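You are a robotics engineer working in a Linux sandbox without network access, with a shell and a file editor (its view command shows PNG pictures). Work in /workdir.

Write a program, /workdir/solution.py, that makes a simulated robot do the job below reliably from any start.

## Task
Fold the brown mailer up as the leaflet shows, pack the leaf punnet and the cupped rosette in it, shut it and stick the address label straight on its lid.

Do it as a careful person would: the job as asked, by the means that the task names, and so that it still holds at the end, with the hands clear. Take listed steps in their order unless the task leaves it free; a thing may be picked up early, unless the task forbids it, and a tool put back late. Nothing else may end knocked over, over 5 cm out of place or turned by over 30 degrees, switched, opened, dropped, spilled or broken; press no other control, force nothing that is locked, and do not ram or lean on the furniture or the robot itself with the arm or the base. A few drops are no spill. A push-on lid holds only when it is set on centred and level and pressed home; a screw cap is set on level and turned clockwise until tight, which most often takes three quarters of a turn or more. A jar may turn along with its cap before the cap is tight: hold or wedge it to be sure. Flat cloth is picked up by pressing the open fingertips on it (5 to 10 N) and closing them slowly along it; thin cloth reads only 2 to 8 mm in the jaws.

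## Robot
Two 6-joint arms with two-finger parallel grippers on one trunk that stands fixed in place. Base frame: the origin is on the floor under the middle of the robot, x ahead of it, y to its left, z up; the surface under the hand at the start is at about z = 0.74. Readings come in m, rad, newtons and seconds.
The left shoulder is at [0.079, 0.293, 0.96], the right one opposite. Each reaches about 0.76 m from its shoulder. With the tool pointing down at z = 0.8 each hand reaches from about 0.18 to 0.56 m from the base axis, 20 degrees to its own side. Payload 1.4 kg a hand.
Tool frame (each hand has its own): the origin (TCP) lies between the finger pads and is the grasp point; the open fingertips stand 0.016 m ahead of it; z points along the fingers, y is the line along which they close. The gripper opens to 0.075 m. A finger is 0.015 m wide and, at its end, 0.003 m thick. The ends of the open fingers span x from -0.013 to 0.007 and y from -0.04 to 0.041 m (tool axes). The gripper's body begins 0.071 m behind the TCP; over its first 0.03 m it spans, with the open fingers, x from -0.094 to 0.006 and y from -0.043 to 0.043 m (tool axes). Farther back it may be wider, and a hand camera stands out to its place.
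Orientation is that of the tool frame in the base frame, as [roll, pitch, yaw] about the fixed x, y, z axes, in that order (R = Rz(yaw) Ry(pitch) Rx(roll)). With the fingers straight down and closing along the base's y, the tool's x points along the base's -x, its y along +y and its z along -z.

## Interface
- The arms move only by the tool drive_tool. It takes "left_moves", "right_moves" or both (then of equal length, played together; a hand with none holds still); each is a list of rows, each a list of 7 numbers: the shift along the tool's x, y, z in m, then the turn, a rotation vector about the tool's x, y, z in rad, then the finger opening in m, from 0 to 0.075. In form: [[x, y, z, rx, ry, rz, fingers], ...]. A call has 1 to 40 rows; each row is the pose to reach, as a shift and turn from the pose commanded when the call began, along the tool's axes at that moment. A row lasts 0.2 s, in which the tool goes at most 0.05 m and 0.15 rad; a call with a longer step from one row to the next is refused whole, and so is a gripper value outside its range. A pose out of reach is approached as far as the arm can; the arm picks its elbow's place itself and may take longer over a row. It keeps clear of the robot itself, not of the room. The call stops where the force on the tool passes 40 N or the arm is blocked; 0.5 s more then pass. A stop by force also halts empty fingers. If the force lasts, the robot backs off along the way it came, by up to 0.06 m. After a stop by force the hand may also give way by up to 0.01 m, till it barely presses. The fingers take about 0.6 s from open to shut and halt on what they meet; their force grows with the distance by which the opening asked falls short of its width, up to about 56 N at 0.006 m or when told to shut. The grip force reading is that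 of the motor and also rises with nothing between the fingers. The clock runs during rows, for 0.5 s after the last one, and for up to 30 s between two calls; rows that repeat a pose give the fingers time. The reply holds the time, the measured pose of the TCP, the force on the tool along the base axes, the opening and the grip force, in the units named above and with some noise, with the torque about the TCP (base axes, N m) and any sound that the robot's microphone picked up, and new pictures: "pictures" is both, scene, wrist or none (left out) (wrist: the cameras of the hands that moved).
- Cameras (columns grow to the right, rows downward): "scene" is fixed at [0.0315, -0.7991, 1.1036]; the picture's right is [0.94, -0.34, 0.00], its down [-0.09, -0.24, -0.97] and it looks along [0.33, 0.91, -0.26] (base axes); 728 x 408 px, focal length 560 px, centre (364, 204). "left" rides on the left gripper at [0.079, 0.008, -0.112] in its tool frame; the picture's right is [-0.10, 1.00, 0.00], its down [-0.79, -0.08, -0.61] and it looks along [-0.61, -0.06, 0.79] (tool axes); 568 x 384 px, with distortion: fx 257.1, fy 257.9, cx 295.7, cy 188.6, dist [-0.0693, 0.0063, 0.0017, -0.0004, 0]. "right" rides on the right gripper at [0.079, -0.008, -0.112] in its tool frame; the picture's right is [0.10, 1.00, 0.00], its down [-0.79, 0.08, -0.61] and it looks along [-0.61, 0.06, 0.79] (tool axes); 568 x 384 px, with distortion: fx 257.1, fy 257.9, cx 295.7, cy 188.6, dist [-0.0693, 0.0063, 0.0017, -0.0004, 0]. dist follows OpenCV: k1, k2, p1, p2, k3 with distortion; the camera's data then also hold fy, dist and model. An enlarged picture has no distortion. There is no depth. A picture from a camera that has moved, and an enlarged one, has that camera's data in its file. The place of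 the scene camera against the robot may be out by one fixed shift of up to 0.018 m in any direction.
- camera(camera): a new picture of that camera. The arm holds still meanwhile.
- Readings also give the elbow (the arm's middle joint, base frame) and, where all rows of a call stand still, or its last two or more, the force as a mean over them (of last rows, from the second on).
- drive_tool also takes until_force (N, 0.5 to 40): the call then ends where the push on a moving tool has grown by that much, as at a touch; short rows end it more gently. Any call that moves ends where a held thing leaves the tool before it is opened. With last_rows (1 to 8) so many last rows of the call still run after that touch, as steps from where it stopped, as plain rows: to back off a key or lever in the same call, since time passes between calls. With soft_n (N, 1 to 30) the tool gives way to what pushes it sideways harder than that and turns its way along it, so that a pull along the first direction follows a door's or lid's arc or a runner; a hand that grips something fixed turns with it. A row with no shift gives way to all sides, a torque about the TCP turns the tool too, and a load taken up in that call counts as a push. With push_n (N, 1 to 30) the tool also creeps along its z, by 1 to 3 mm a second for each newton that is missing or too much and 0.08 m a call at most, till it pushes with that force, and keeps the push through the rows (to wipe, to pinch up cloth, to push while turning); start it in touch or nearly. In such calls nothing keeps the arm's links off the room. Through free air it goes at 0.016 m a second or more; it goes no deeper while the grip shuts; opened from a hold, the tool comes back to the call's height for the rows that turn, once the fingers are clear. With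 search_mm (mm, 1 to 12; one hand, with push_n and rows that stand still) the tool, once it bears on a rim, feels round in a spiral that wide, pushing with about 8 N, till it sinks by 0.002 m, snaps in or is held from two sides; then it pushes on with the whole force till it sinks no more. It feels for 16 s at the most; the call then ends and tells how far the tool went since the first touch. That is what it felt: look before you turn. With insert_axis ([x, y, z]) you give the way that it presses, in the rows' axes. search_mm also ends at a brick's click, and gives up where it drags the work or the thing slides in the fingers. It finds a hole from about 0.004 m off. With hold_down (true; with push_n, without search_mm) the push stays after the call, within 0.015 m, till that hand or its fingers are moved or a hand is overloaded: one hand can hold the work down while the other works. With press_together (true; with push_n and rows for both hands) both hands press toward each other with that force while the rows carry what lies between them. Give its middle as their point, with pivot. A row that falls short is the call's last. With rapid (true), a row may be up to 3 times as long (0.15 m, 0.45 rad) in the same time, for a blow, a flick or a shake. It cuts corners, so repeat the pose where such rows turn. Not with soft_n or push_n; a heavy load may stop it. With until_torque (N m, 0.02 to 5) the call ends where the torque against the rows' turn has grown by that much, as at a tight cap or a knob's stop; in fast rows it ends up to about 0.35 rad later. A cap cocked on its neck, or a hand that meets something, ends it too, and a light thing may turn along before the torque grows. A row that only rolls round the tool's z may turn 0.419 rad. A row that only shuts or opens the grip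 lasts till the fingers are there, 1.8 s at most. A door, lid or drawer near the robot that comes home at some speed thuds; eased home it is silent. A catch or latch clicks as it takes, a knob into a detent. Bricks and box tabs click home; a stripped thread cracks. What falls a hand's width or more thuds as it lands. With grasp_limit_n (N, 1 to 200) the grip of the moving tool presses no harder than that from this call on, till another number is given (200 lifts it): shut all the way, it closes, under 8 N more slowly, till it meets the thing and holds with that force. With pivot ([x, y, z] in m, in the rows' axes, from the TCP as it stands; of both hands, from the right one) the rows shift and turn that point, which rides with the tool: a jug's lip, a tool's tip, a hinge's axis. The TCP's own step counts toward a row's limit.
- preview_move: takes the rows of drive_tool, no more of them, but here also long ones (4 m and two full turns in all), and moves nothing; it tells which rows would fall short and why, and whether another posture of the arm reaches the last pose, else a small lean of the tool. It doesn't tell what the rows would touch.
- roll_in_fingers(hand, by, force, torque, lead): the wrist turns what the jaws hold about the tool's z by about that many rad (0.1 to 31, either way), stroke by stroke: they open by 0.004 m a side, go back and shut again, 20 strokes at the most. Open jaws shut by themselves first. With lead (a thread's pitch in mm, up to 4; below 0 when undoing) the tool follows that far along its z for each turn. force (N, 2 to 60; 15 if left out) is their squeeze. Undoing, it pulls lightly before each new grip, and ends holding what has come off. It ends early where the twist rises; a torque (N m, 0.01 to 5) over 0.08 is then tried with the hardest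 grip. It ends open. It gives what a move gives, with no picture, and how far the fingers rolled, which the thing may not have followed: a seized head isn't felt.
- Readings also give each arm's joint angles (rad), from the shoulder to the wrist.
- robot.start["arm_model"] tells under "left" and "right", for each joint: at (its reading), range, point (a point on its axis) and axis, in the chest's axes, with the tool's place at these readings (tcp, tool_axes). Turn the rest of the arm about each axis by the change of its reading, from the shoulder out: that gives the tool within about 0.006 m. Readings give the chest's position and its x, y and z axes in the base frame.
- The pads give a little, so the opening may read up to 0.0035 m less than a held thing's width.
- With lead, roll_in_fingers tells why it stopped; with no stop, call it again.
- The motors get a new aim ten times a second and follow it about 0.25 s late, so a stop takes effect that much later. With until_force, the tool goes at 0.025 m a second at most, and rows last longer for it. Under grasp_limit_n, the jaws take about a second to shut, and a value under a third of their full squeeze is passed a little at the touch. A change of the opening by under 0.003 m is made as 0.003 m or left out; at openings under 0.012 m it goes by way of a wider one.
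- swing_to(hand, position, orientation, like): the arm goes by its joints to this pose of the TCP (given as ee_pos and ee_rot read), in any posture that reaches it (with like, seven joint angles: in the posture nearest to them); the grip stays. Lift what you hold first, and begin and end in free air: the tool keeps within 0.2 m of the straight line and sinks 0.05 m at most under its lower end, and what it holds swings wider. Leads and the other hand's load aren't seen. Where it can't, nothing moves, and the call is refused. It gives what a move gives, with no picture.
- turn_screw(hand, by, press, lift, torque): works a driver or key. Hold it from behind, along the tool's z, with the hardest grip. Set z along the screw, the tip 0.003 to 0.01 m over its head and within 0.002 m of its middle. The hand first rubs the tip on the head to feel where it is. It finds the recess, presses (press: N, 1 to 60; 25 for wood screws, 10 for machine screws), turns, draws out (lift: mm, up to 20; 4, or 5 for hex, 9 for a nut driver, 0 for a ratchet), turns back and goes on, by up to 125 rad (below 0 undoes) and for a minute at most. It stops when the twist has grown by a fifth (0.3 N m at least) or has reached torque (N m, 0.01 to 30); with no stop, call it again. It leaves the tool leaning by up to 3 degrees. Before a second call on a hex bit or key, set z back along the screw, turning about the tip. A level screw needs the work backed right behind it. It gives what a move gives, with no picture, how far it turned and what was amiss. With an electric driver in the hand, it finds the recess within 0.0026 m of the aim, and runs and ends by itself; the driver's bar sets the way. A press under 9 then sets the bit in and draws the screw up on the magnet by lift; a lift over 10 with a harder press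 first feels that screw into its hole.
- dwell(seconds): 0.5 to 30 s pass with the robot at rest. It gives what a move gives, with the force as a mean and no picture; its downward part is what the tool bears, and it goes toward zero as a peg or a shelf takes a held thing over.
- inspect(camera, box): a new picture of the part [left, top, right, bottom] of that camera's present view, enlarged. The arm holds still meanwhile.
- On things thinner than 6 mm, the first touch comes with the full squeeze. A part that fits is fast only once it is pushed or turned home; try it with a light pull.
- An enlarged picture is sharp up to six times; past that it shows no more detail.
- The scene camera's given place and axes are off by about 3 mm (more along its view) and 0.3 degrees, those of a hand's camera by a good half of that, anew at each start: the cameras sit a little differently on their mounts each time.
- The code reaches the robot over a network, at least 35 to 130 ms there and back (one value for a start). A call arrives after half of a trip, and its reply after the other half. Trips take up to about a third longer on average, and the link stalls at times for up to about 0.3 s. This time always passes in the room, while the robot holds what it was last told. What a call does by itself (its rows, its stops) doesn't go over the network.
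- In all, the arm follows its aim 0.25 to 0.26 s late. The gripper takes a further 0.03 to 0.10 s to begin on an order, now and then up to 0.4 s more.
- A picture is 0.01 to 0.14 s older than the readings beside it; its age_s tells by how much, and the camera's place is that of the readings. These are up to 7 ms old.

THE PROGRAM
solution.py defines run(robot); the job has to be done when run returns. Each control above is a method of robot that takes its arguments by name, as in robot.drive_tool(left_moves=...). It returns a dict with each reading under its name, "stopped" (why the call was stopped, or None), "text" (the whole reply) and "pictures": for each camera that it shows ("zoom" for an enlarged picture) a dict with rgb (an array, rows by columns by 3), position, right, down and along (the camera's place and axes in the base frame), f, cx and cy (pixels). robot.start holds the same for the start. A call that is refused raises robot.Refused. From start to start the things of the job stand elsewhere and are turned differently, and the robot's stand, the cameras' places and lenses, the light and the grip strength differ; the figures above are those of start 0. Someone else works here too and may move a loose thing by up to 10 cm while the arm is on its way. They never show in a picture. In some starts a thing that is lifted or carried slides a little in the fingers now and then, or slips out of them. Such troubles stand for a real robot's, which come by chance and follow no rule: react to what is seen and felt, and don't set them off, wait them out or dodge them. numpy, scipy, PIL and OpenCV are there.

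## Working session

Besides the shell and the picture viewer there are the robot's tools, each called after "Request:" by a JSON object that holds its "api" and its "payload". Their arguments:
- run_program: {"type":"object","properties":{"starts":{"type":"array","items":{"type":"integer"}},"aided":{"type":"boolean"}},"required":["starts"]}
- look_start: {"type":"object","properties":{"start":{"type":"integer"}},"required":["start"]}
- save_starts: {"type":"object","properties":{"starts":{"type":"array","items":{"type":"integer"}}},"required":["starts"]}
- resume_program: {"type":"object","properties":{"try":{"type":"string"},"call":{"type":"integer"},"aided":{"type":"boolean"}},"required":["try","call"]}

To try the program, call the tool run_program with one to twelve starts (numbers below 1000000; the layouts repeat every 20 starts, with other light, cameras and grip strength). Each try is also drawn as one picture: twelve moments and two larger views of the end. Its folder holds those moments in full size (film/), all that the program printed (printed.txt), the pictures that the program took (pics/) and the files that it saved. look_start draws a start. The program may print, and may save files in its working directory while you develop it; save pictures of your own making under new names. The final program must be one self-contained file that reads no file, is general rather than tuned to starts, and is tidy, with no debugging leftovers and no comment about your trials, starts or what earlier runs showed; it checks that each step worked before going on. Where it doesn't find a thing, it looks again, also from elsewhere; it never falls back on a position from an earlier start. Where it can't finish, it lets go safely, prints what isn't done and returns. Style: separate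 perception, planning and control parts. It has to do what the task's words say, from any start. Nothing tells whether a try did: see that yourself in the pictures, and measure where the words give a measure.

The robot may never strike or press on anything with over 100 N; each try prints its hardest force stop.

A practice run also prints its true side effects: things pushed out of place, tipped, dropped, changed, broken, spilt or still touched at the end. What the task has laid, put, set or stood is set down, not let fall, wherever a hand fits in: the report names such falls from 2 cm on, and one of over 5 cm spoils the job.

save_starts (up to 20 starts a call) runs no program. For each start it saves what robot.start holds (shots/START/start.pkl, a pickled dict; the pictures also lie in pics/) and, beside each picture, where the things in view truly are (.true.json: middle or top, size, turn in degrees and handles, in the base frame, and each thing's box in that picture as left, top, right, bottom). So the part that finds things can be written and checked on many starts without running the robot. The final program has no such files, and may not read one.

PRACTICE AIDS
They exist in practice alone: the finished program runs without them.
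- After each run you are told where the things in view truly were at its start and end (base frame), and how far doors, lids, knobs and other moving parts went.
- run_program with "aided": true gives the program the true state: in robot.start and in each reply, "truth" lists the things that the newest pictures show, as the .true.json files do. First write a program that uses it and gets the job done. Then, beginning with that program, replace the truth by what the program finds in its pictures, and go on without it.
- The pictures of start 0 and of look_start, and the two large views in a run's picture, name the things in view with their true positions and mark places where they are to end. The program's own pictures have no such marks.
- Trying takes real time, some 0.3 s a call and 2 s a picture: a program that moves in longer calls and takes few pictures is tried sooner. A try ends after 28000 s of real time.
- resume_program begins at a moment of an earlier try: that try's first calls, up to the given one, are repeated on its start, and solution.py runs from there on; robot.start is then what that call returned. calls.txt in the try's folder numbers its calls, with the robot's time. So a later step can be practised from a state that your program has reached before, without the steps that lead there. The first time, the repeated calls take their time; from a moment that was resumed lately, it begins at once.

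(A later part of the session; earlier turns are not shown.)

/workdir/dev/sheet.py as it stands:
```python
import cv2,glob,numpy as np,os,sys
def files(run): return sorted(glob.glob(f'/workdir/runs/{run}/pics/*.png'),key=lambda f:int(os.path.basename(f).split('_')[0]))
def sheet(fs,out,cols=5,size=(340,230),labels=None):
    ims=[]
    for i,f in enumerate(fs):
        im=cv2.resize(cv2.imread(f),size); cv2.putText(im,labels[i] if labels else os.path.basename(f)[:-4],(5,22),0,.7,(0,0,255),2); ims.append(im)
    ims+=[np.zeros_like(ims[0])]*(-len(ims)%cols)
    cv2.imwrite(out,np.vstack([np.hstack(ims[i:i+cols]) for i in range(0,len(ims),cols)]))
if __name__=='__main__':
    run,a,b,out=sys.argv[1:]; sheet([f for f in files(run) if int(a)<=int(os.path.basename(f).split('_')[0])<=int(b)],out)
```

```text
truly, at the end (base frame, m): brown mailer middle [0.373, -0.03, 0.741], turned -94.0 degrees; leaf punnet middle [0.397, 0.168, 0.76], turned 30.0 degrees; brown mailer inside top [0.377, -0.03, 0.743], turned -94.0 degrees; cupped rosette middle [0.394, 0.008, 0.766], turned 96.0 degrees; address label middle [0.412, -0.417, 0.815], turned -115.0 degrees; label feeder middle [0.455, -0.437, 0.777], turned -115.0 degrees; brown mailer right lid wing middle [0.418, -0.128, 0.851], turned to -1.2 degrees (shut 90.0, open 0.0); small brown potting board middle [0.371, 0.211, 0.746], turned 30.0 degrees; brown mailer right wall top middle [0.367, -0.11, 0.804], turned to 94.1 degrees (shut 90.0, open 0.0); brown mailer tuck flap middle [0.427, -0.034, 0.927], turned to 0.0 degrees (shut 90.0, open 0.0); brown mailer left lid wing middle [0.431, 0.061, 0.852], turned to 1.1 degrees (shut 90.0, open 0.0); brown mailer right outer wall middle [0.367, -0.113, 0.773], turned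 to 89.6 degrees (shut 90.0, open 0.0); brown mailer left wall top middle [0.38, 0.05, 0.805], turned to 89.4 degrees (shut 90.0, open 0.0); brown mailer lid middle [0.424, -0.034, 0.852], turned to -1.3 degrees (shut 90.0, open 0.0); brown mailer left outer wall middle [0.38, 0.053, 0.773], turned to 89.6 degrees (shut 90.0, open 0.0); brown mailer left inner wall middle [0.379, 0.046, 0.774], turned to 89.9 degrees (shut 90.0, open 0.0)
truly, parts that move: brown mailer right front ear turns from 90 (shut) to 0 (open) degrees: -0 at the start, -5.9 to 158.1 on the way, 89.4 at the end; brown mailer front wall turns from 90 (shut) to 0 (open) degrees: 0 at the start, 0 to 97.1 on the way, 90.5 at the end; brown mailer right outer wall turns from 90 (shut) to 0 (open) degrees: -0 at the start, -0.1 to 90.6 on the way, 89.6 at the end; brown mailer right wall top turns from 90 (shut) to 0 (open) degrees: -0 at the start, -0.1 to 98.7 on the way, 94.1 at the end; brown mailer left back ear turns from 90 (shut) to 0 (open) degrees: 0 at the start, -24 to 156.4 on the way, 89.4 at the end; brown mailer left inner wall turns from 90 (shut) to 0 (open) degrees: -0 at the start, -0 to 98.7 on the way, 89.9 at the end; brown mailer left wall top turns from 90 (shut) to 0 (open) degrees: -0 at the start, -0 to 99.2 on the way, 89.4 at the end; brown mailer left lid wing turns from 90 (shut) to 0 (open) degrees: 0 at the start, 0 to 1.8 on the way, 1.1 at the end
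packing the rosette: the rosette has slipped; looking again
packing the rosette: the rosette was not found; looking again
packing the rosette: the rosette was not found; looking again
packing the rosette: the rosette was not found; looking again
packing the rosette: the rosette was not found; looking again
packing the rosette: the rosette was not found; looking again
packing the rosette: the rosette was not found; looking again
packing the rosette: the rosette was not found; looking again
Giving up: packing the rosette did not work. Not done: packing, folding the wings, shutting the lid, sticking the label on.

start 100: the program ran to its end; ended at 2047 s after 755 calls; force stops 0; side effects: none; picture: runs/129_start100/film.png
truly, at the start (base frame, m): brown mailer middle [0.26, -0.028, 0.741], turned -127.0 degrees; leaf punnet middle [0.474, 0.295, 0.76], turned 32.0 degrees; brown mailer inside top [0.263, -0.03, 0.743], turned -127.0 degrees; cupped rosette middle [0.421, 0.38, 0.763], turned 32.0 degrees; address label middle [0.339, -0.344, 0.815], turned -90.0 degrees; brown mailer left front ear middle [0.258, 0.101, 0.741], turned to -0.0 degrees (shut 90.0, open 0.0); brown mailer left wall top middle [0.35, 0.092, 0.741], turned to -0.0 degrees (shut 90.0, open 0.0); brown mailer left inner wall middle [0.371, 0.119, 0.741], turned to -0.0 degrees (shut 90.0, open 0.0); brown mailer left outer wall middle [0.329, 0.064, 0.741], turned to -0.0 degrees (shut 90.0, open 0.0); brown mailer back wall middle [0.324, -0.077, 0.741], turned to -0.0 degrees (shut 90.0, open 0.0); brown mailer right back ear middle [0.262, -0.156, 0.741], turned to 0.0 degrees (shut 90.0, open 0.0); brown mailer right outer wall middle [0.19, -0.12, 0.741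], turned to -0.0 degrees (shut 90.0, open 0.0); brown mailer left back ear middle [0.384, 0.005, 0.741], turned to 0.0 degrees (shut 90.0, open 0.0); brown mailer front wall middle [0.196, 0.02, 0.741], turned to 0.0 degrees (shut 90.0, open 0.0); brown mailer right wall top middle [0.169, -0.147, 0.741], turned to -0.0 degrees (shut 90.0, open 0.0); brown mailer right front ear middle [0.136, -0.061, 0.741], turned to -0.0 degrees (shut 90.0, open 0.0)
truly, at the end (base frame, m): leaf punnet middle [0.395, -0.053, 0.751], turned 18.0 degrees; cupped rosette middle [0.376, 0.016, 0.754], turned 113.0 degrees; address label middle [0.394, -0.049, 0.804], turned -72.0 degrees; label feeder middle [0.386, -0.343, 0.777], turned -90.0 degrees; small brown potting board middle [0.447, 0.337, 0.746], turned 32.0 degrees; brown mailer right wall top middle [0.408, -0.101, 0.805], turned to 88.4 degrees (shut 90.0, open 0.0); brown mailer right front ear middle [0.381, -0.11, 0.772], turned to 89.4 degrees (shut 90.0, open 0.0); brown mailer right outer wall middle [0.409, -0.104, 0.773], turned to 89.6 degrees (shut 90.0, open 0.0); brown mailer right inner wall middle [0.407, -0.097, 0.774], turned to 91.0 degrees (shut 90.0, open 0.0); brown mailer right lid wing middle [0.407, -0.092, 0.779], turned to 91.1 degrees (shut 90.0, open 0.0); brown mailer left wall top middle [0.358, 0.051, 0.804], turned to 93.5 degrees (shut 90.0, open 0.0); brown mailer left outer wall middle [0.357, 0.055, 0.773], turned to 89.6 degrees (shut 90.0, open 0.0); brown mailer left inner wall middle [0.359, 0.048, 0.773], turned to 85.8 degrees (shut 90.0, open 0.0); brown mailer left front ear middle [0.331, 0.043, 0.772], turned to 89.4 degrees (shut 90.0, open 0.0); brown mailer lid middle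 [0.383, -0.025, 0.802], turned to 91.5 degrees (shut 90.0, open 0.0); brown mailer front wall middle [0.336, -0.04, 0.773], turned to 89.2 degrees (shut 90.0, open 0.0)
truly, parts that move: brown mailer left front ear turns from 90 (shut) to 0 (open) degrees: -0 at the start, -1.5 to 168.9 on the way, 89.4 at the end; brown mailer left wall top turns from 90 (shut) to 0 (open) degrees: -0 at the start, -0.1 to 98.8 on the way, 93.5 at the end; brown mailer left inner wall turns from 90 (shut) to 0 (open) degrees: -0 at the start, -0 to 101.7 on the way, 85.8 at the end; brown mailer left outer wall turns from 90 (shut) to 0 (open) degrees: -0 at the start, -0 to 90.7 on the way, 89.6 at the end; brown mailer back wall turns from 90 (shut) to 0 (open) degrees: -0 at the start, -0 to 148.4 on the way, 91.2 at the end; brown mailer right back ear turns from 90 (shut) to 0 (open) degrees: 0 at the start, -28.1 to 155.8 on the way, 89.4 at the end; brown mailer right outer wall turns from 90 (shut) to 0 (open) degrees: -0 at the start, -0.6 to 90.6 on the way, 89.6 at the end; brown mailer left back ear turns from 90 (shut) to 0 (open) degrees: 0 at the start, -28.1 to 158.2 on the way, 89.4 at the end

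start 101: the program ran to its end; ended at 2196 s after 797 calls; force stops 0; side effects: none; picture: runs/129_start101/film.png
truly, at the start (base frame, m): brown mailer middle [0.282, -0.097, 0.741], turned -84.0 degrees; leaf punnet middle [0.357, 0.23, 0.76], turned -59.0 degrees; brown mailer inside top [0.286, -0.096, 0.743], turned -84.0 degrees; cupped rosette middle [0.442, 0.282, 0.763], turned -59.0 degrees; address label middle [0.419, -0.427, 0.815], turned -106.0 degrees; brown mailer left inner wall middle [0.264, 0.086, 0.741], turned to -0.0 degrees (shut 90.0, open 0.0); brown mailer left wall top middle [0.267, 0.052, 0.741], turned to -0.0 degrees (shut 90.0, open 0.0); brown mailer left outer wall middle [0.271, 0.018, 0.741], turned to -0.0 degrees (shut 90.0, open 0.0); brown mailer left back ear middle [0.351, 0.012, 0.741], turned to 0.0 degrees (shut 90.0, open 0.0); brown mailer left front ear middle [0.193, -0.004, 0.741], turned to -0.0 degrees (shut 90.0, open 0.0); brown mailer right outer wall middle [0.294, -0.211, 0.741], turned to -0.0 degrees (shut 90.0, open 0.0); brown mailer right wall top middle [0.298, -0.246, 0.741], turned to -0.0 degrees (shut 90.0, open 0.0); brown mailer right front ear middle [0.214, -0.206, 0.741], turned to -0.0 degrees (shut 90.0, open 0.0); brown mailer right back ear middle [0.371, -0.189, 0.741], turned to 0.0 degrees (shut 90.0, open 0.0); brown mailer front wall middle [0.203, -0.105, 0.741], turned to -0.0 degrees (shut 90.0, open 0.0); brown mailer right inner wall middle [0.301, -0.28, 0.741], turned to -0.0 degrees (shut 90.0, open 0.0)
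truly, at the end (base frame, m): brown mailer middle [0.393, 0.005, 0.741], turned -102.0 degrees; leaf punnet middle [0.391, -0.025, 0.751], turned -11.0 degrees; brown mailer inside top [0.397, 0.005, 0.743], turned -102.0 degrees; cupped rosette middle [0.408, 0.043, 0.754], turned 16.0 degrees; address label middle [0.393, -0.021, 0.804], turned -102.0 degrees; label feeder middle [0.464, -0.439, 0.777], turned -106.0 degrees; small brown potting board middle [0.398, 0.258, 0.746], turned -60.0 degrees; brown mailer left wall top middle [0.41, 0.084, 0.804], turned to 93.7 degrees (shut 90.0, open 0.0); brown mailer right wall top middle [0.377, -0.073, 0.804], turned to 94.4 degrees (shut 90.0, open 0.0); brown mailer left front ear middle [0.382, 0.09, 0.772], turned to 89.4 degrees (shut 90.0, open 0.0); brown mailer left outer wall middle [0.41, 0.087, 0.773], turned to 89.6 degrees (shut 90.0, open 0.0); brown mailer right outer wall middle [0.377, -0.076, 0.773], turned to 89.6 degrees (shut 90.0, open 0.0); brown mailer left lid wing middle [0.41, 0.076, 0.779], turned to 89.8 degrees (shut 90.0, open 0.0); brown mailer left inner wall middle [0.409, 0.08, 0.773], turned to 85.6 degrees (shut 90.0, open 0.0); brown mailer right inner wall middle [0.378, -0.069, 0.773], turned to 85.0 degrees (shut 90.0, open 0.0); brown mailer right lid wing middle [0.381, -0.064, 0.779], turned to 94.3 degrees (shut 90.0, open 0.0)
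truly, parts that move: brown mailer left inner wall turns from 90 (shut) to 0 (open) degrees: -0 at the start, -0.4 to 110.4 on the way, 85.6 at the end; brown mailer left wall top turns from 90 (shut) to 0 (open) degrees: -0 at the start, -0.6 to 99.1 on the way, 93.7 at the end; brown mailer left outer wall turns from 90 (shut) to 0 (open) degrees: -0 at the start, -0 to 90.5 on the way, 89.6 at the end; brown mailer left back ear turns from 90 (shut) to 0 (open) degrees: 0 at the start, -27.9 to 159.1 on the way, 89.4 at the end; brown mailer left front ear turns from 90 (shut) to 0 (open) degrees: -0 at the start, -3.2 to 158 on the way, 89.4 at the end; brown mailer right outer wall turns from 90 (shut) to 0 (open) degrees: -0 at the start, -0 to 90.4 on the way, 89.6 at the end; brown mailer right wall top turns from 90 (shut) to 0 (open) degrees: -0 at the start, -0 to 99.4 on the way, 94.4 at the end; brown mailer right front ear turns from 90 (shut) to 0 (open) degrees: -0 at the start, -1.6 to 160.5 on the way, 89.4 at the end

start 102: the program ran to its end; ended at 2114 s after 749 calls; force stops 0; side effects: none; picture: runs/129_start102/film.png
truly, at the start (base frame, m): brown mailer middle [0.344, 0.043, 0.741], turned -61.0 degrees; leaf punnet middle [0.445, 0.315, 0.76], turned 88.0 degrees; brown mailer inside top [0.347, 0.045, 0.743], turned -61.0 degrees; cupped rosette middle [0.345, 0.319, 0.763], turned 88.0 degrees; address label middle [0.473, -0.264, 0.815], turned -121.0 degrees; brown mailer front wall middle [0.273, 0.004, 0.741], turned to 0.0 degrees (shut 90.0, open 0.0); brown mailer right front ear middle [0.323, -0.084, 0.741], turned to -0.0 degrees (shut 90.0, open 0.0); brown mailer left inner wall middle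 [0.255, 0.204, 0.741], turned to -0.0 degrees (shut 90.0, open 0.0); brown mailer right outer wall middle [0.399, -0.058, 0.741], turned to -0.0 degrees (shut 90.0, open 0.0); brown mailer left wall top middle [0.272, 0.174, 0.741], turned to -0.0 degrees (shut 90.0, open 0.0); small brown potting board middle [0.395, 0.317, 0.746], turned 88.0 degrees; brown mailer left front ear middle [0.226, 0.094, 0.741], turned to -0.0 degrees (shut 90.0, open 0.0); brown mailer left back ear middle [0.364, 0.17, 0.741], turned to 0.0 degrees (shut 90.0, open 0.0); brown mailer left outer wall middle [0.288, 0.144, 0.741], turned to -0.0 degrees (shut 90.0, open 0.0); brown mailer right wall top middle [0.416, -0.088, 0.741], turned to -0.0 degrees (shut 90.0, open 0.0); brown mailer left lid wing middle [0.437, 0.203, 0.741], turned to 0.0 degrees (shut 90.0, open 0.0)
truly, at the end (base frame, m): brown mailer middle [0.39, -0.009, 0.741], turned -110.0 degrees; leaf punnet middle [0.384, -0.035, 0.751], turned -19.0 degrees; cupped rosette middle [0.41, 0.024, 0.754], turned 91.0 degrees; address label middle [0.384, -0.034, 0.804], turned -110.0 degrees; small brown potting board middle [0.395, 0.317, 0.746], turned 88.0 degrees; label feeder middle [0.513, -0.288, 0.777], turned -121.0 degrees; brown mailer left wall top middle [0.417, 0.066, 0.805], turned to 88.8 degrees (shut 90.0, open 0.0); brown mailer right wall top middle [0.363, -0.085, 0.804], turned to 93.6 degrees (shut 90.0, open 0.0); brown mailer left front ear middle [0.391, 0.076, 0.772], turned to 89.4 degrees (shut 90.0, open 0.0); brown mailer left outer wall middle [0.418, 0.069, 0.773], turned to 89.6 degrees (shut 90.0, open 0.0); brown mailer right outer wall middle [0.362, -0.088, 0.773], turned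 to 89.6 degrees (shut 90.0, open 0.0); brown mailer left inner wall middle [0.416, 0.063, 0.774], turned to 90.5 degrees (shut 90.0, open 0.0); brown mailer left lid wing middle [0.416, 0.057, 0.779], turned to 92.9 degrees (shut 90.0, open 0.0); brown mailer right inner wall middle [0.364, -0.081, 0.773], turned to 85.7 degrees (shut 90.0, open 0.0); brown mailer right lid wing middle [0.368, -0.076, 0.779], turned to 94.7 degrees (shut 90.0, open 0.0); brown mailer right front ear middle [0.337, -0.075, 0.772], turned to 89.4 degrees (shut 90.0, open 0.0)
truly, parts that move: brown mailer front wall turns from 90 (shut) to 0 (open) degrees: 0 at the start, 0 to 97.1 on the way, 89.2 at the end; brown mailer right front ear turns from 90 (shut) to 0 (open) degrees: -0 at the start, -1.6 to 149.7 on the way, 89.4 at the end; brown mailer left inner wall turns from 90 (shut) to 0 (open) degrees: -0 at the start, -0 to 111.2 on the way, 90.5 at the end; brown mailer right outer wall turns from 90 (shut) to 0 (open) degrees: -0 at the start, -0 to 90.4 on the way, 89.6 at the end; brown mailer left wall top turns from 90 (shut) to 0 (open) degrees: -0 at the start, -0.2 to 99.1 on the way, 88.8 at the end; brown mailer left front ear turns from 90 (shut) to 0 (open) degrees: -0 at the start, -3.4 to 162 on the way, 89.4 at the end; brown mailer left back ear turns from 90 (shut) to 0 (open) degrees: 0 at the start, -30.8 to 160.8 on the way, 89.4 at the end; brown mailer left outer wall turns from 90 (shut) to 0 (open) degrees: -0 at the start, -0 to 90.6 on the way, 89.6 at the end
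packing the rosette: the rosette is no longer there; looking again
packing the punnet: a move was stopped: stopped in row 7 (left hand): the held thing left the tool; the commanded pose is now the measured one; looking again

start 103: the program ran to its end; ended at 2293 s after 808 calls; force stops 0; side effects: none; picture: runs/129_start103/film.png
truly, at the start (base frame, m): brown mailer middle [0.401, -0.031, 0.741], turned -115.0 degrees; leaf punnet middle [0.506, 0.306, 0.76], turned 120.0 degrees; brown mailer inside top [0.405, -0.033, 0.743], turned -115.0 degrees; cupped rosette middle [0.419, 0.256, 0.763], turned 120.0 degrees; address label middle [0.467, -0.353, 0.815], turned -100.0 degrees; brown mailer left front ear middle [0.373, 0.094, 0.741], turned to -0.0 degrees (shut 90.0, open 0.0); brown mailer left inner wall middle [0.479, 0.135, 0.741], turned to -0.0 degrees (shut 90.0, open 0.0); brown mailer left wall top middle [0.465, 0.104, 0.741], turned to -0.0 degrees (shut 90.0, open 0.0); brown mailer left outer wall middle [0.45, 0.073, 0.741], turned to -0.0 degrees (shut 90.0, open 0.0); small brown potting board middle [0.463, 0.281, 0.746], turned 120.0 degrees; brown mailer right wall top middle [0.337, -0.167, 0.741], turned to -0.0 degrees (shut 90.0, open 0.0); brown mailer right front ear middle [0.287, -0.089, 0.741], turned to -0.0 degrees (shut 90.0, open 0.0); brown mailer right outer wall middle [0.352, -0.135, 0.741], turned to -0.0 degrees (shut 90.0, open 0.0); brown mailer front wall middle [0.329, 0.003, 0.741], turned to 0.0 degrees (shut 90.0, open 0.0); brown mailer right inner wall middle [0.323, -0.198, 0.741], turned to -0.0 degrees (shut 90.0, open 0.0); brown mailer right back ear middle [0.43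, -0.157, 0.741], turned to 0.0 degrees (shut 90.0, open 0.0)
truly, at the end (base frame, m): leaf punnet middle [0.379, -0.005, 0.751], turned 166.0 degrees; address label middle [0.381, 0.0, 0.804], turned -105.0 degrees; label feeder middle [0.514, -0.361, 0.777], turned -100.0 degrees; small brown potting board middle [0.461, 0.282, 0.746], turned 119.0 degrees; brown mailer left wall top middle [0.404, 0.103, 0.805], turned to 89.1 degrees (shut 90.0, open 0.0); brown mailer left front ear middle [0.377, 0.11, 0.772], turned to 89.4 degrees (shut 90.0, open 0.0); brown mailer left outer wall middle [0.405, 0.107, 0.773], turned to 89.6 degrees (shut 90.0, open 0.0); brown mailer left inner wall middle [0.403, 0.1, 0.774], turned to 90.3 degrees (shut 90.0, open 0.0); brown mailer left lid wing middle [0.404, 0.094, 0.779], turned to 91.3 degrees (shut 90.0, open 0.0); brown mailer right wall top middle [0.364, -0.052, 0.805], turned to 83.0 degrees (shut 90.0, open 0.0); brown mailer right outer wall middle [0.363, -0.055, 0.773], turned to 89.6 degrees (shut 90.0, open 0.0); brown mailer right inner wall middle [0.365, -0.048, 0.775], turned to 96.3 degrees (shut 90.0, open 0.0); brown mailer right lid wing middle [0.368, -0.043, 0.779], turned to 93.2 degrees (shut 90.0, open 0.0); brown mailer right front ear middle [0.337, -0.045, 0.772], turned to 89.4 degrees (shut 90.0, open 0.0); brown mailer lid middle [0.384, 0.026, 0.802], turned to 91.5 degrees (shut 90.0, open 0.0); brown mailer front wall middle [0.336, 0.038, 0.773], turned to 89.2 degrees (shut 90.0, open 0.0)
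truly, parts that move: brown mailer left front ear turns from 90 (shut) to 0 (open) degrees: -0 at the start, -1.5 to 160.9 on the way, 89.4 at the end; brown mailer left inner wall turns from 90 (shut) to 0 (open) degrees: -0 at the start, -0.8 to 109.2 on the way, 90.3 at the end; brown mailer left wall top turns from 90 (shut) to 0 (open) degrees: -0 at the start, -1 to 99 on the way, 89.1 at the end; brown mailer left outer wall turns from 90 (shut) to 0 (open) degrees: -0 at the start, -0 to 90.6 on the way, 89.6 at the end; brown mailer right wall top turns from 90 (shut) to 0 (open) degrees: -0 at the start, -0.3 to 99.4 on the way, 83 at the end; brown mailer right front ear turns from 90 (shut) to 0 (open) degrees: -0 at the start, -5.7 to 157 on the way, 89.4 at the end; brown mailer right outer wall turns from 90 (shut) to 0 (open) degrees: -0 at the start, -0 to 90.5 on the way, 89.6 at the end; brown mailer front wall turns from 90 (shut) to 0 (open) degrees: 0 at the start, 0 to 99.8 on the way, 89.2 at the end
packing the rosette: a move was stopped: stopped in row 6 (left hand): the held thing left the tool; the commanded pose is now the measured one; looking again
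```

```bash
cd /workdir; cmp solution.py solution_128.py && echo same; for r in 99 103; do ls runs/129_start$r/pics | grep png | sed 's/.png//; s/_zoom//' | sort -n | awk -F_ '$1>470 && $1<700' | tr '\n' ' '; echo; done; cat src/d_things.py | head -72; grep -n "def find" -A48 src/d_view.py; grep -n "def examine" -A22 src/d_view.py
```

```text
same
482 483 486 488 491 500 501 511 513 514 517 525 526 538 539 545 547_left 549 551_left 553 555_left 558 562_left 564 566_left 568 571_right 574 576_right 578 580_right 583 585_right 587 589_right 591 594_right 597 599 601_left 603 605_left 607 609_left 611 613_left 615 617_left 619 622_right 625 627_right 630 633_right 635 637_right 640 642_right 644 646_right 649 655 656 662 665_left 668 670_left 673 675_left 677 679_left 681 683_left 685 688_right 691 693_right 695 697_right 
471 472 474 476 478 509 510 512 514 517 526 527 538 540 541 545 559 560 573 574 581 583_left 585 587_left 589 591_left 594 597_left 599 601_left 603 605_right 608 612 614 615 617 631 632 645 646 650 652 653 666 667 684 685 


# ======================================================================
# Perception: the other things, by their patterns of colour
# ======================================================================

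def tint(rgb, blur):
    """Brightness and two hues on a log scale, so that differences do not depend on the light."""
    mix = np.array([[0.2, 0.25, 0.15], [1.3, -1.3, 0], [0.4, 0.4, -0.8]], np.float32)
    return np.log(cv2.GaussianBlur(rgb.astype(np.float32), (0, 0), blur) + 12) @ mix.T


class Look:
    """How a thing looks: patches (u, v, width, length, colour) on a ground, in mm; one without a length is a disc.

    At each scale, coarse to fine, it is told by pairs of nearby points whose colours differ. It counts as seen
    from the rating `least` on.
    """

    def __init__(self, ground, patches, scales, plane=np.eye(4), least=0.17):
        self.scales, self.plane, self.least = np.array(scales) * MM, plane, least
        self.radius = max(np.hypot(abs(u) + width / 2, abs(v) + length / 2) for u, v, width, length, _ in patches) * MM
        cell = self.scales[-1] / 2
        steps = np.arange(-self.radius - 3 * self.scales[0], self.radius + 3 * self.scales[0], cell)
        us, vs = np.meshgrid(steps / MM, steps / MM)
        canvas = np.full(us.shape + (3,), ground)
        for u, v, width, length, colour in patches:
            inside = np.maximum(np.abs(us - u) / width, np.abs(vs - v) / length) if length else np.hypot(us - u, vs - v) / width
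            canvas[inside < 0.5] = colour
        self.pairs = [self._pairs(tint(canvas, 0.6 * scale / cell), steps[0], cell, scale) for scale in self.scales]

    def _pairs(self, painting, corner, cell, scale):
        u, v, turn = grid(*[np.arange(-self.radius, self.radius, scale / 2)] * 2, np.arange(8) * np.pi / 8)
        middles, halves = np.c_[u, v], scale * np.c_[np.cos(turn), np.sin(turn)]
        ends = np.stack([middles + halves, middles - halves])
        differences = np.subtract(*sample(painting, (ends - corner) / cell))
        strengths = np.linalg.norm(differences, axis=1)
        left, chosen = np.flatnonzero(strengths > 0.16), []
        while len(left):
            chosen.append(left[strengths[left].argmax()])
            left = left[np.linalg.norm(middles[left] - middles[chosen[-1]], axis=1) > 2.1 * scale]
        return apply(self.plane, np.pad(ends[:, chosen], ((0, 0), (0, 0), (0, 1)))), differences[chosen]

    def rate(self, pictures, poses, level):
        """How well the pictures show the thing at each pose, up to 1."""
        ends, wanted = self.pairs[level]
        size = np.linalg.norm(wanted, axis=1)
        total, count = 0, 0.3 * len(size)
        for picture in pictures:
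            local = (inv(picture.pose) @ poses).astype(np.float32)
            distance = np.median(np.linalg.norm(local[:, :3, 3], axis=1))
            image = tint(picture.rgb, max(0.5 * self.scales[level] * picture.focal[0] / distance, 0.5))
            points = [apply(local, end).astype(np.float32) for end in ends]
            found = sample(image, picture.pixels(points[0])) - sample(image, picture.pixels(points[1]))
            along = (found * wanted).sum(2) / size
            astray = np.sqrt(np.maximum((found ** 2).sum(2) - along ** 2, 0))
            seen = picture.sees((points[0] + points[1]) / 2)
            total += (np.tanh(1.5 * np.maximum(along - 0.7 * astray, -0.2 * size) / size) * seen).sum(1)
            count += seen.sum(1)
        return total / count

    def refine(self, pictures, poses):
        """The best pose near the given ones, and its rating."""
        last = len(self.scales) - 1
        for level, step in [*enumerate(self.scales / 2), (last, self.scales[-1] / 4), (last, self.scales[-1] / 10)]:
            u, v, turn = grid(*[np.arange(-2, 3) * step] * 3)
            tried = poses[:, None] @ level_pose(u, v, 0, turn / self.radius)
            ratings = self.rate(pictures, tried.reshape(-1, 4, 4), level).reshape(len(poses), -1)
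            best = np.argsort(-ratings.max(1))[:1 + len(poses) // 3]
            poses = tried[best, ratings[best].argmax(1)]
        return poses[0], ratings.max()

119:    def find_board(self):
120-        """Find the board that the goods stand on."""
121-        middle = level_pose(*np.mean([self.scene.places[name][:2, 3] for name in GOODS], axis=0), BOARD_TOP, 0)
122-        picture = self.look_down_at(self.free_hand(middle), middle[:3, 3], 0.33)
123-        self.scene.places["board"] = LOOKS["board"].search([picture], middle, (0.06, 0.06), np.pi)[0]
124-
125:    def find_leaflet(self):
126-        """Find where the leaflet stands; till then the arms keep off the whole far side of the table."""
127-        pictures = [self.rig.look("scene")]
128-        for hand in HANDS:
129-            s = SIDE[hand]
130-            pictures.append(self.look_down_at(hand, [0.6, -s * 0.05, 0.76], 0.45, [-1, -s * 0.4, 1]))
131-            self.hands.park(hand)
132-        T, rating = LOOKS["leaflet"].search(pictures, level_pose(0.68, 0, TABLE_TOP, -np.pi / 2), (0.35, 0.2), 50 * DEG)
133-        if rating > 0.3:
134-            self.scene.places["leaflet"] = T
135-            self.scene.unexplored.remove("far side")
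136-
137:    def find(self, name, look=None):
138-        """Look for a thing where it was last seen, and then all over the table; tell the hand that is nearest to it."""
139-        usual, look = USUAL_SIDE[name], look or name
140-        spots = [(x, -SIDE[hand] * y) for hand in (usual, OTHER[usual]) for x, y in OUTER_SPOTS]
141-        last = self.scene.places.get(name)
142-        if last is not None and self.look_closely(name, look, last, 0.03):
143-            return nearest_hand(self.scene.places[name])
144-        for x, y in ([] if last is None else [last[:2, 3]]) + spots:
145-            frame = level_pose(x, y, FEEDER_TOP if name == "label" else BOARD_TOP, -np.pi / 2)
146-            picture = self.look_down_at(self.free_hand(frame), frame[:3, 3], 0.33)
147-            guess, _ = LOOKS[look].search([picture], frame, (0.27, 0.22), np.pi)
148-            if self.look_closely(name, look, guess, 0.012):
149-                return nearest_hand(self.scene.places[name])
150-        raise Trouble(f"the {name} was not found")
151-
152-    def free_hand(self, T):
153-        """The hand nearest to a pose, with the other one out of its way."""
154-        hand = nearest_hand(T)
155-        if np.linalg.norm((self.rig[OTHER[hand]].tip() - T[:3, 3])[:2]) < 0.3:
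156-            self.hands.park(OTHER[hand])
157-        return hand
158-
159-    def look_closely(self, name, look, guess, reach):
160-        """Whether the thing lies within reach of the guess; if so, its place is noted."""
161-        if name in GOODS:
162-            guess = level_pose(*guess[:2, 3], self.scene.level_at(guess), yaw_of(guess))
163-        T = self.examine(self.free_hand(guess), look, guess, reach, [Z])
164-        if T is not None:
165-            self.scene.places[name] = T
166-        return T is not None
167-
168-    def examine(self, hand, name, guess, reach, bearings=(None,), turn=np.pi):
169-        """The pose of a thing near the guess, as seen from one of the bearings, or from where the hand is; or None."""
170-        look = LOOKS[name]
171-        corners = apply(guess, (min(look.radius, 0.075) + reach) * np.c_[(*grid((-1, 1), (-1, 1)), np.zeros(4))])
172-        for bearing in bearings:
173-            if bearing is not None:
174-                self.aim(hand, corners, 0.22, bearing)
175-            T, rating = look.search([self.zoom(hand, corners)], guess, (reach, reach), turn)
176-            if rating > look.least:
177-                return T
178-        return None
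179-
180-    def track(self, hand, spreads, reach, others, bearings=TRACKING_BEARINGS):
181-        """Measure where the mailer is and how it is folded, from as many bearings as it takes (None: from where the hand is).
182-
183-        `spreads` tells by how many degrees some creases may be out, and `others` are states that it may be in instead.
184-        """
185-        expected, s = self.scene.mailer.placed(self.scene.mailer.site()), SIDE[hand]
168:    def examine(self, hand, name, guess, reach, bearings=(None,), turn=np.pi):
169-        """The pose of a thing near the guess, as seen from one of the bearings, or from where the hand is; or None."""
170-        look = LOOKS[name]
171-        corners = apply(guess, (min(look.radius, 0.075) + reach) * np.c_[(*grid((-1, 1), (-1, 1)), np.zeros(4))])
172-        for bearing in bearings:
173-            if bearing is not None:
174-                self.aim(hand, corners, 0.22, bearing)
175-            T, rating = look.search([self.zoom(hand, corners)], guess, (reach, reach), turn)
176-            if rating > look.least:
177-                return T
178-        return None
179-
180-    def track(self, hand, spreads, reach, others, bearings=TRACKING_BEARINGS):
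181-        """Measure where the mailer is and how it is folded, from as many bearings as it takes (None: from where the hand is).
182-
183-        `spreads` tells by how many degrees some creases may be out, and `others` are states that it may be in instead.
184-        """
185-        expected, s = self.scene.mailer.placed(self.scene.mailer.site()), SIDE[hand]
186-        points = borders(expected)[0]
187-        watched = points[borders_of(["base", "front", "back", *spreads])]
188-        pictures = []
189-        for bearing in bearings:
190-            with contextlib.suppress(Trouble):
```

```bash
cd /workdir; python3 dev/sheet.py 129_start99 517 553 /tmp/f99.png; python3 dev/sheet.py 129_start103 573 653 /tmp/f103.png; sed -n 486,512p runs/129_start99/calls.txt | awk '{printf "%s %s %s; ",$1,$2,substr($4,1,2)}'
```

```text
486 1440.3 dr; 487 1442.2 dr; 488 1445.8 dr; 489 1449.2 dr; 490 1449.3 in; 491 1452.9 dr; 492 1453.0 ca; 493 1455.8 dr; 494 1455.9 in; 495 1458.5 dr; 496 1458.7 ca; 497 1462.6 dr; 498 1462.7 in; 499 1465.5 dr; 500 1465.6 ca; 501 1470.1 dr; 502 1475.3 dr; 503 1475.4 in; 504 1480.5 dr; 505 1486.9 dr; 506 1487.0 ca; 507 1490.3 dr; 508 1490.4 in; 509 1496.1 dr; 510 1496.3 ca; 511 1500.2 dr; 512 1500.3 in; 
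```

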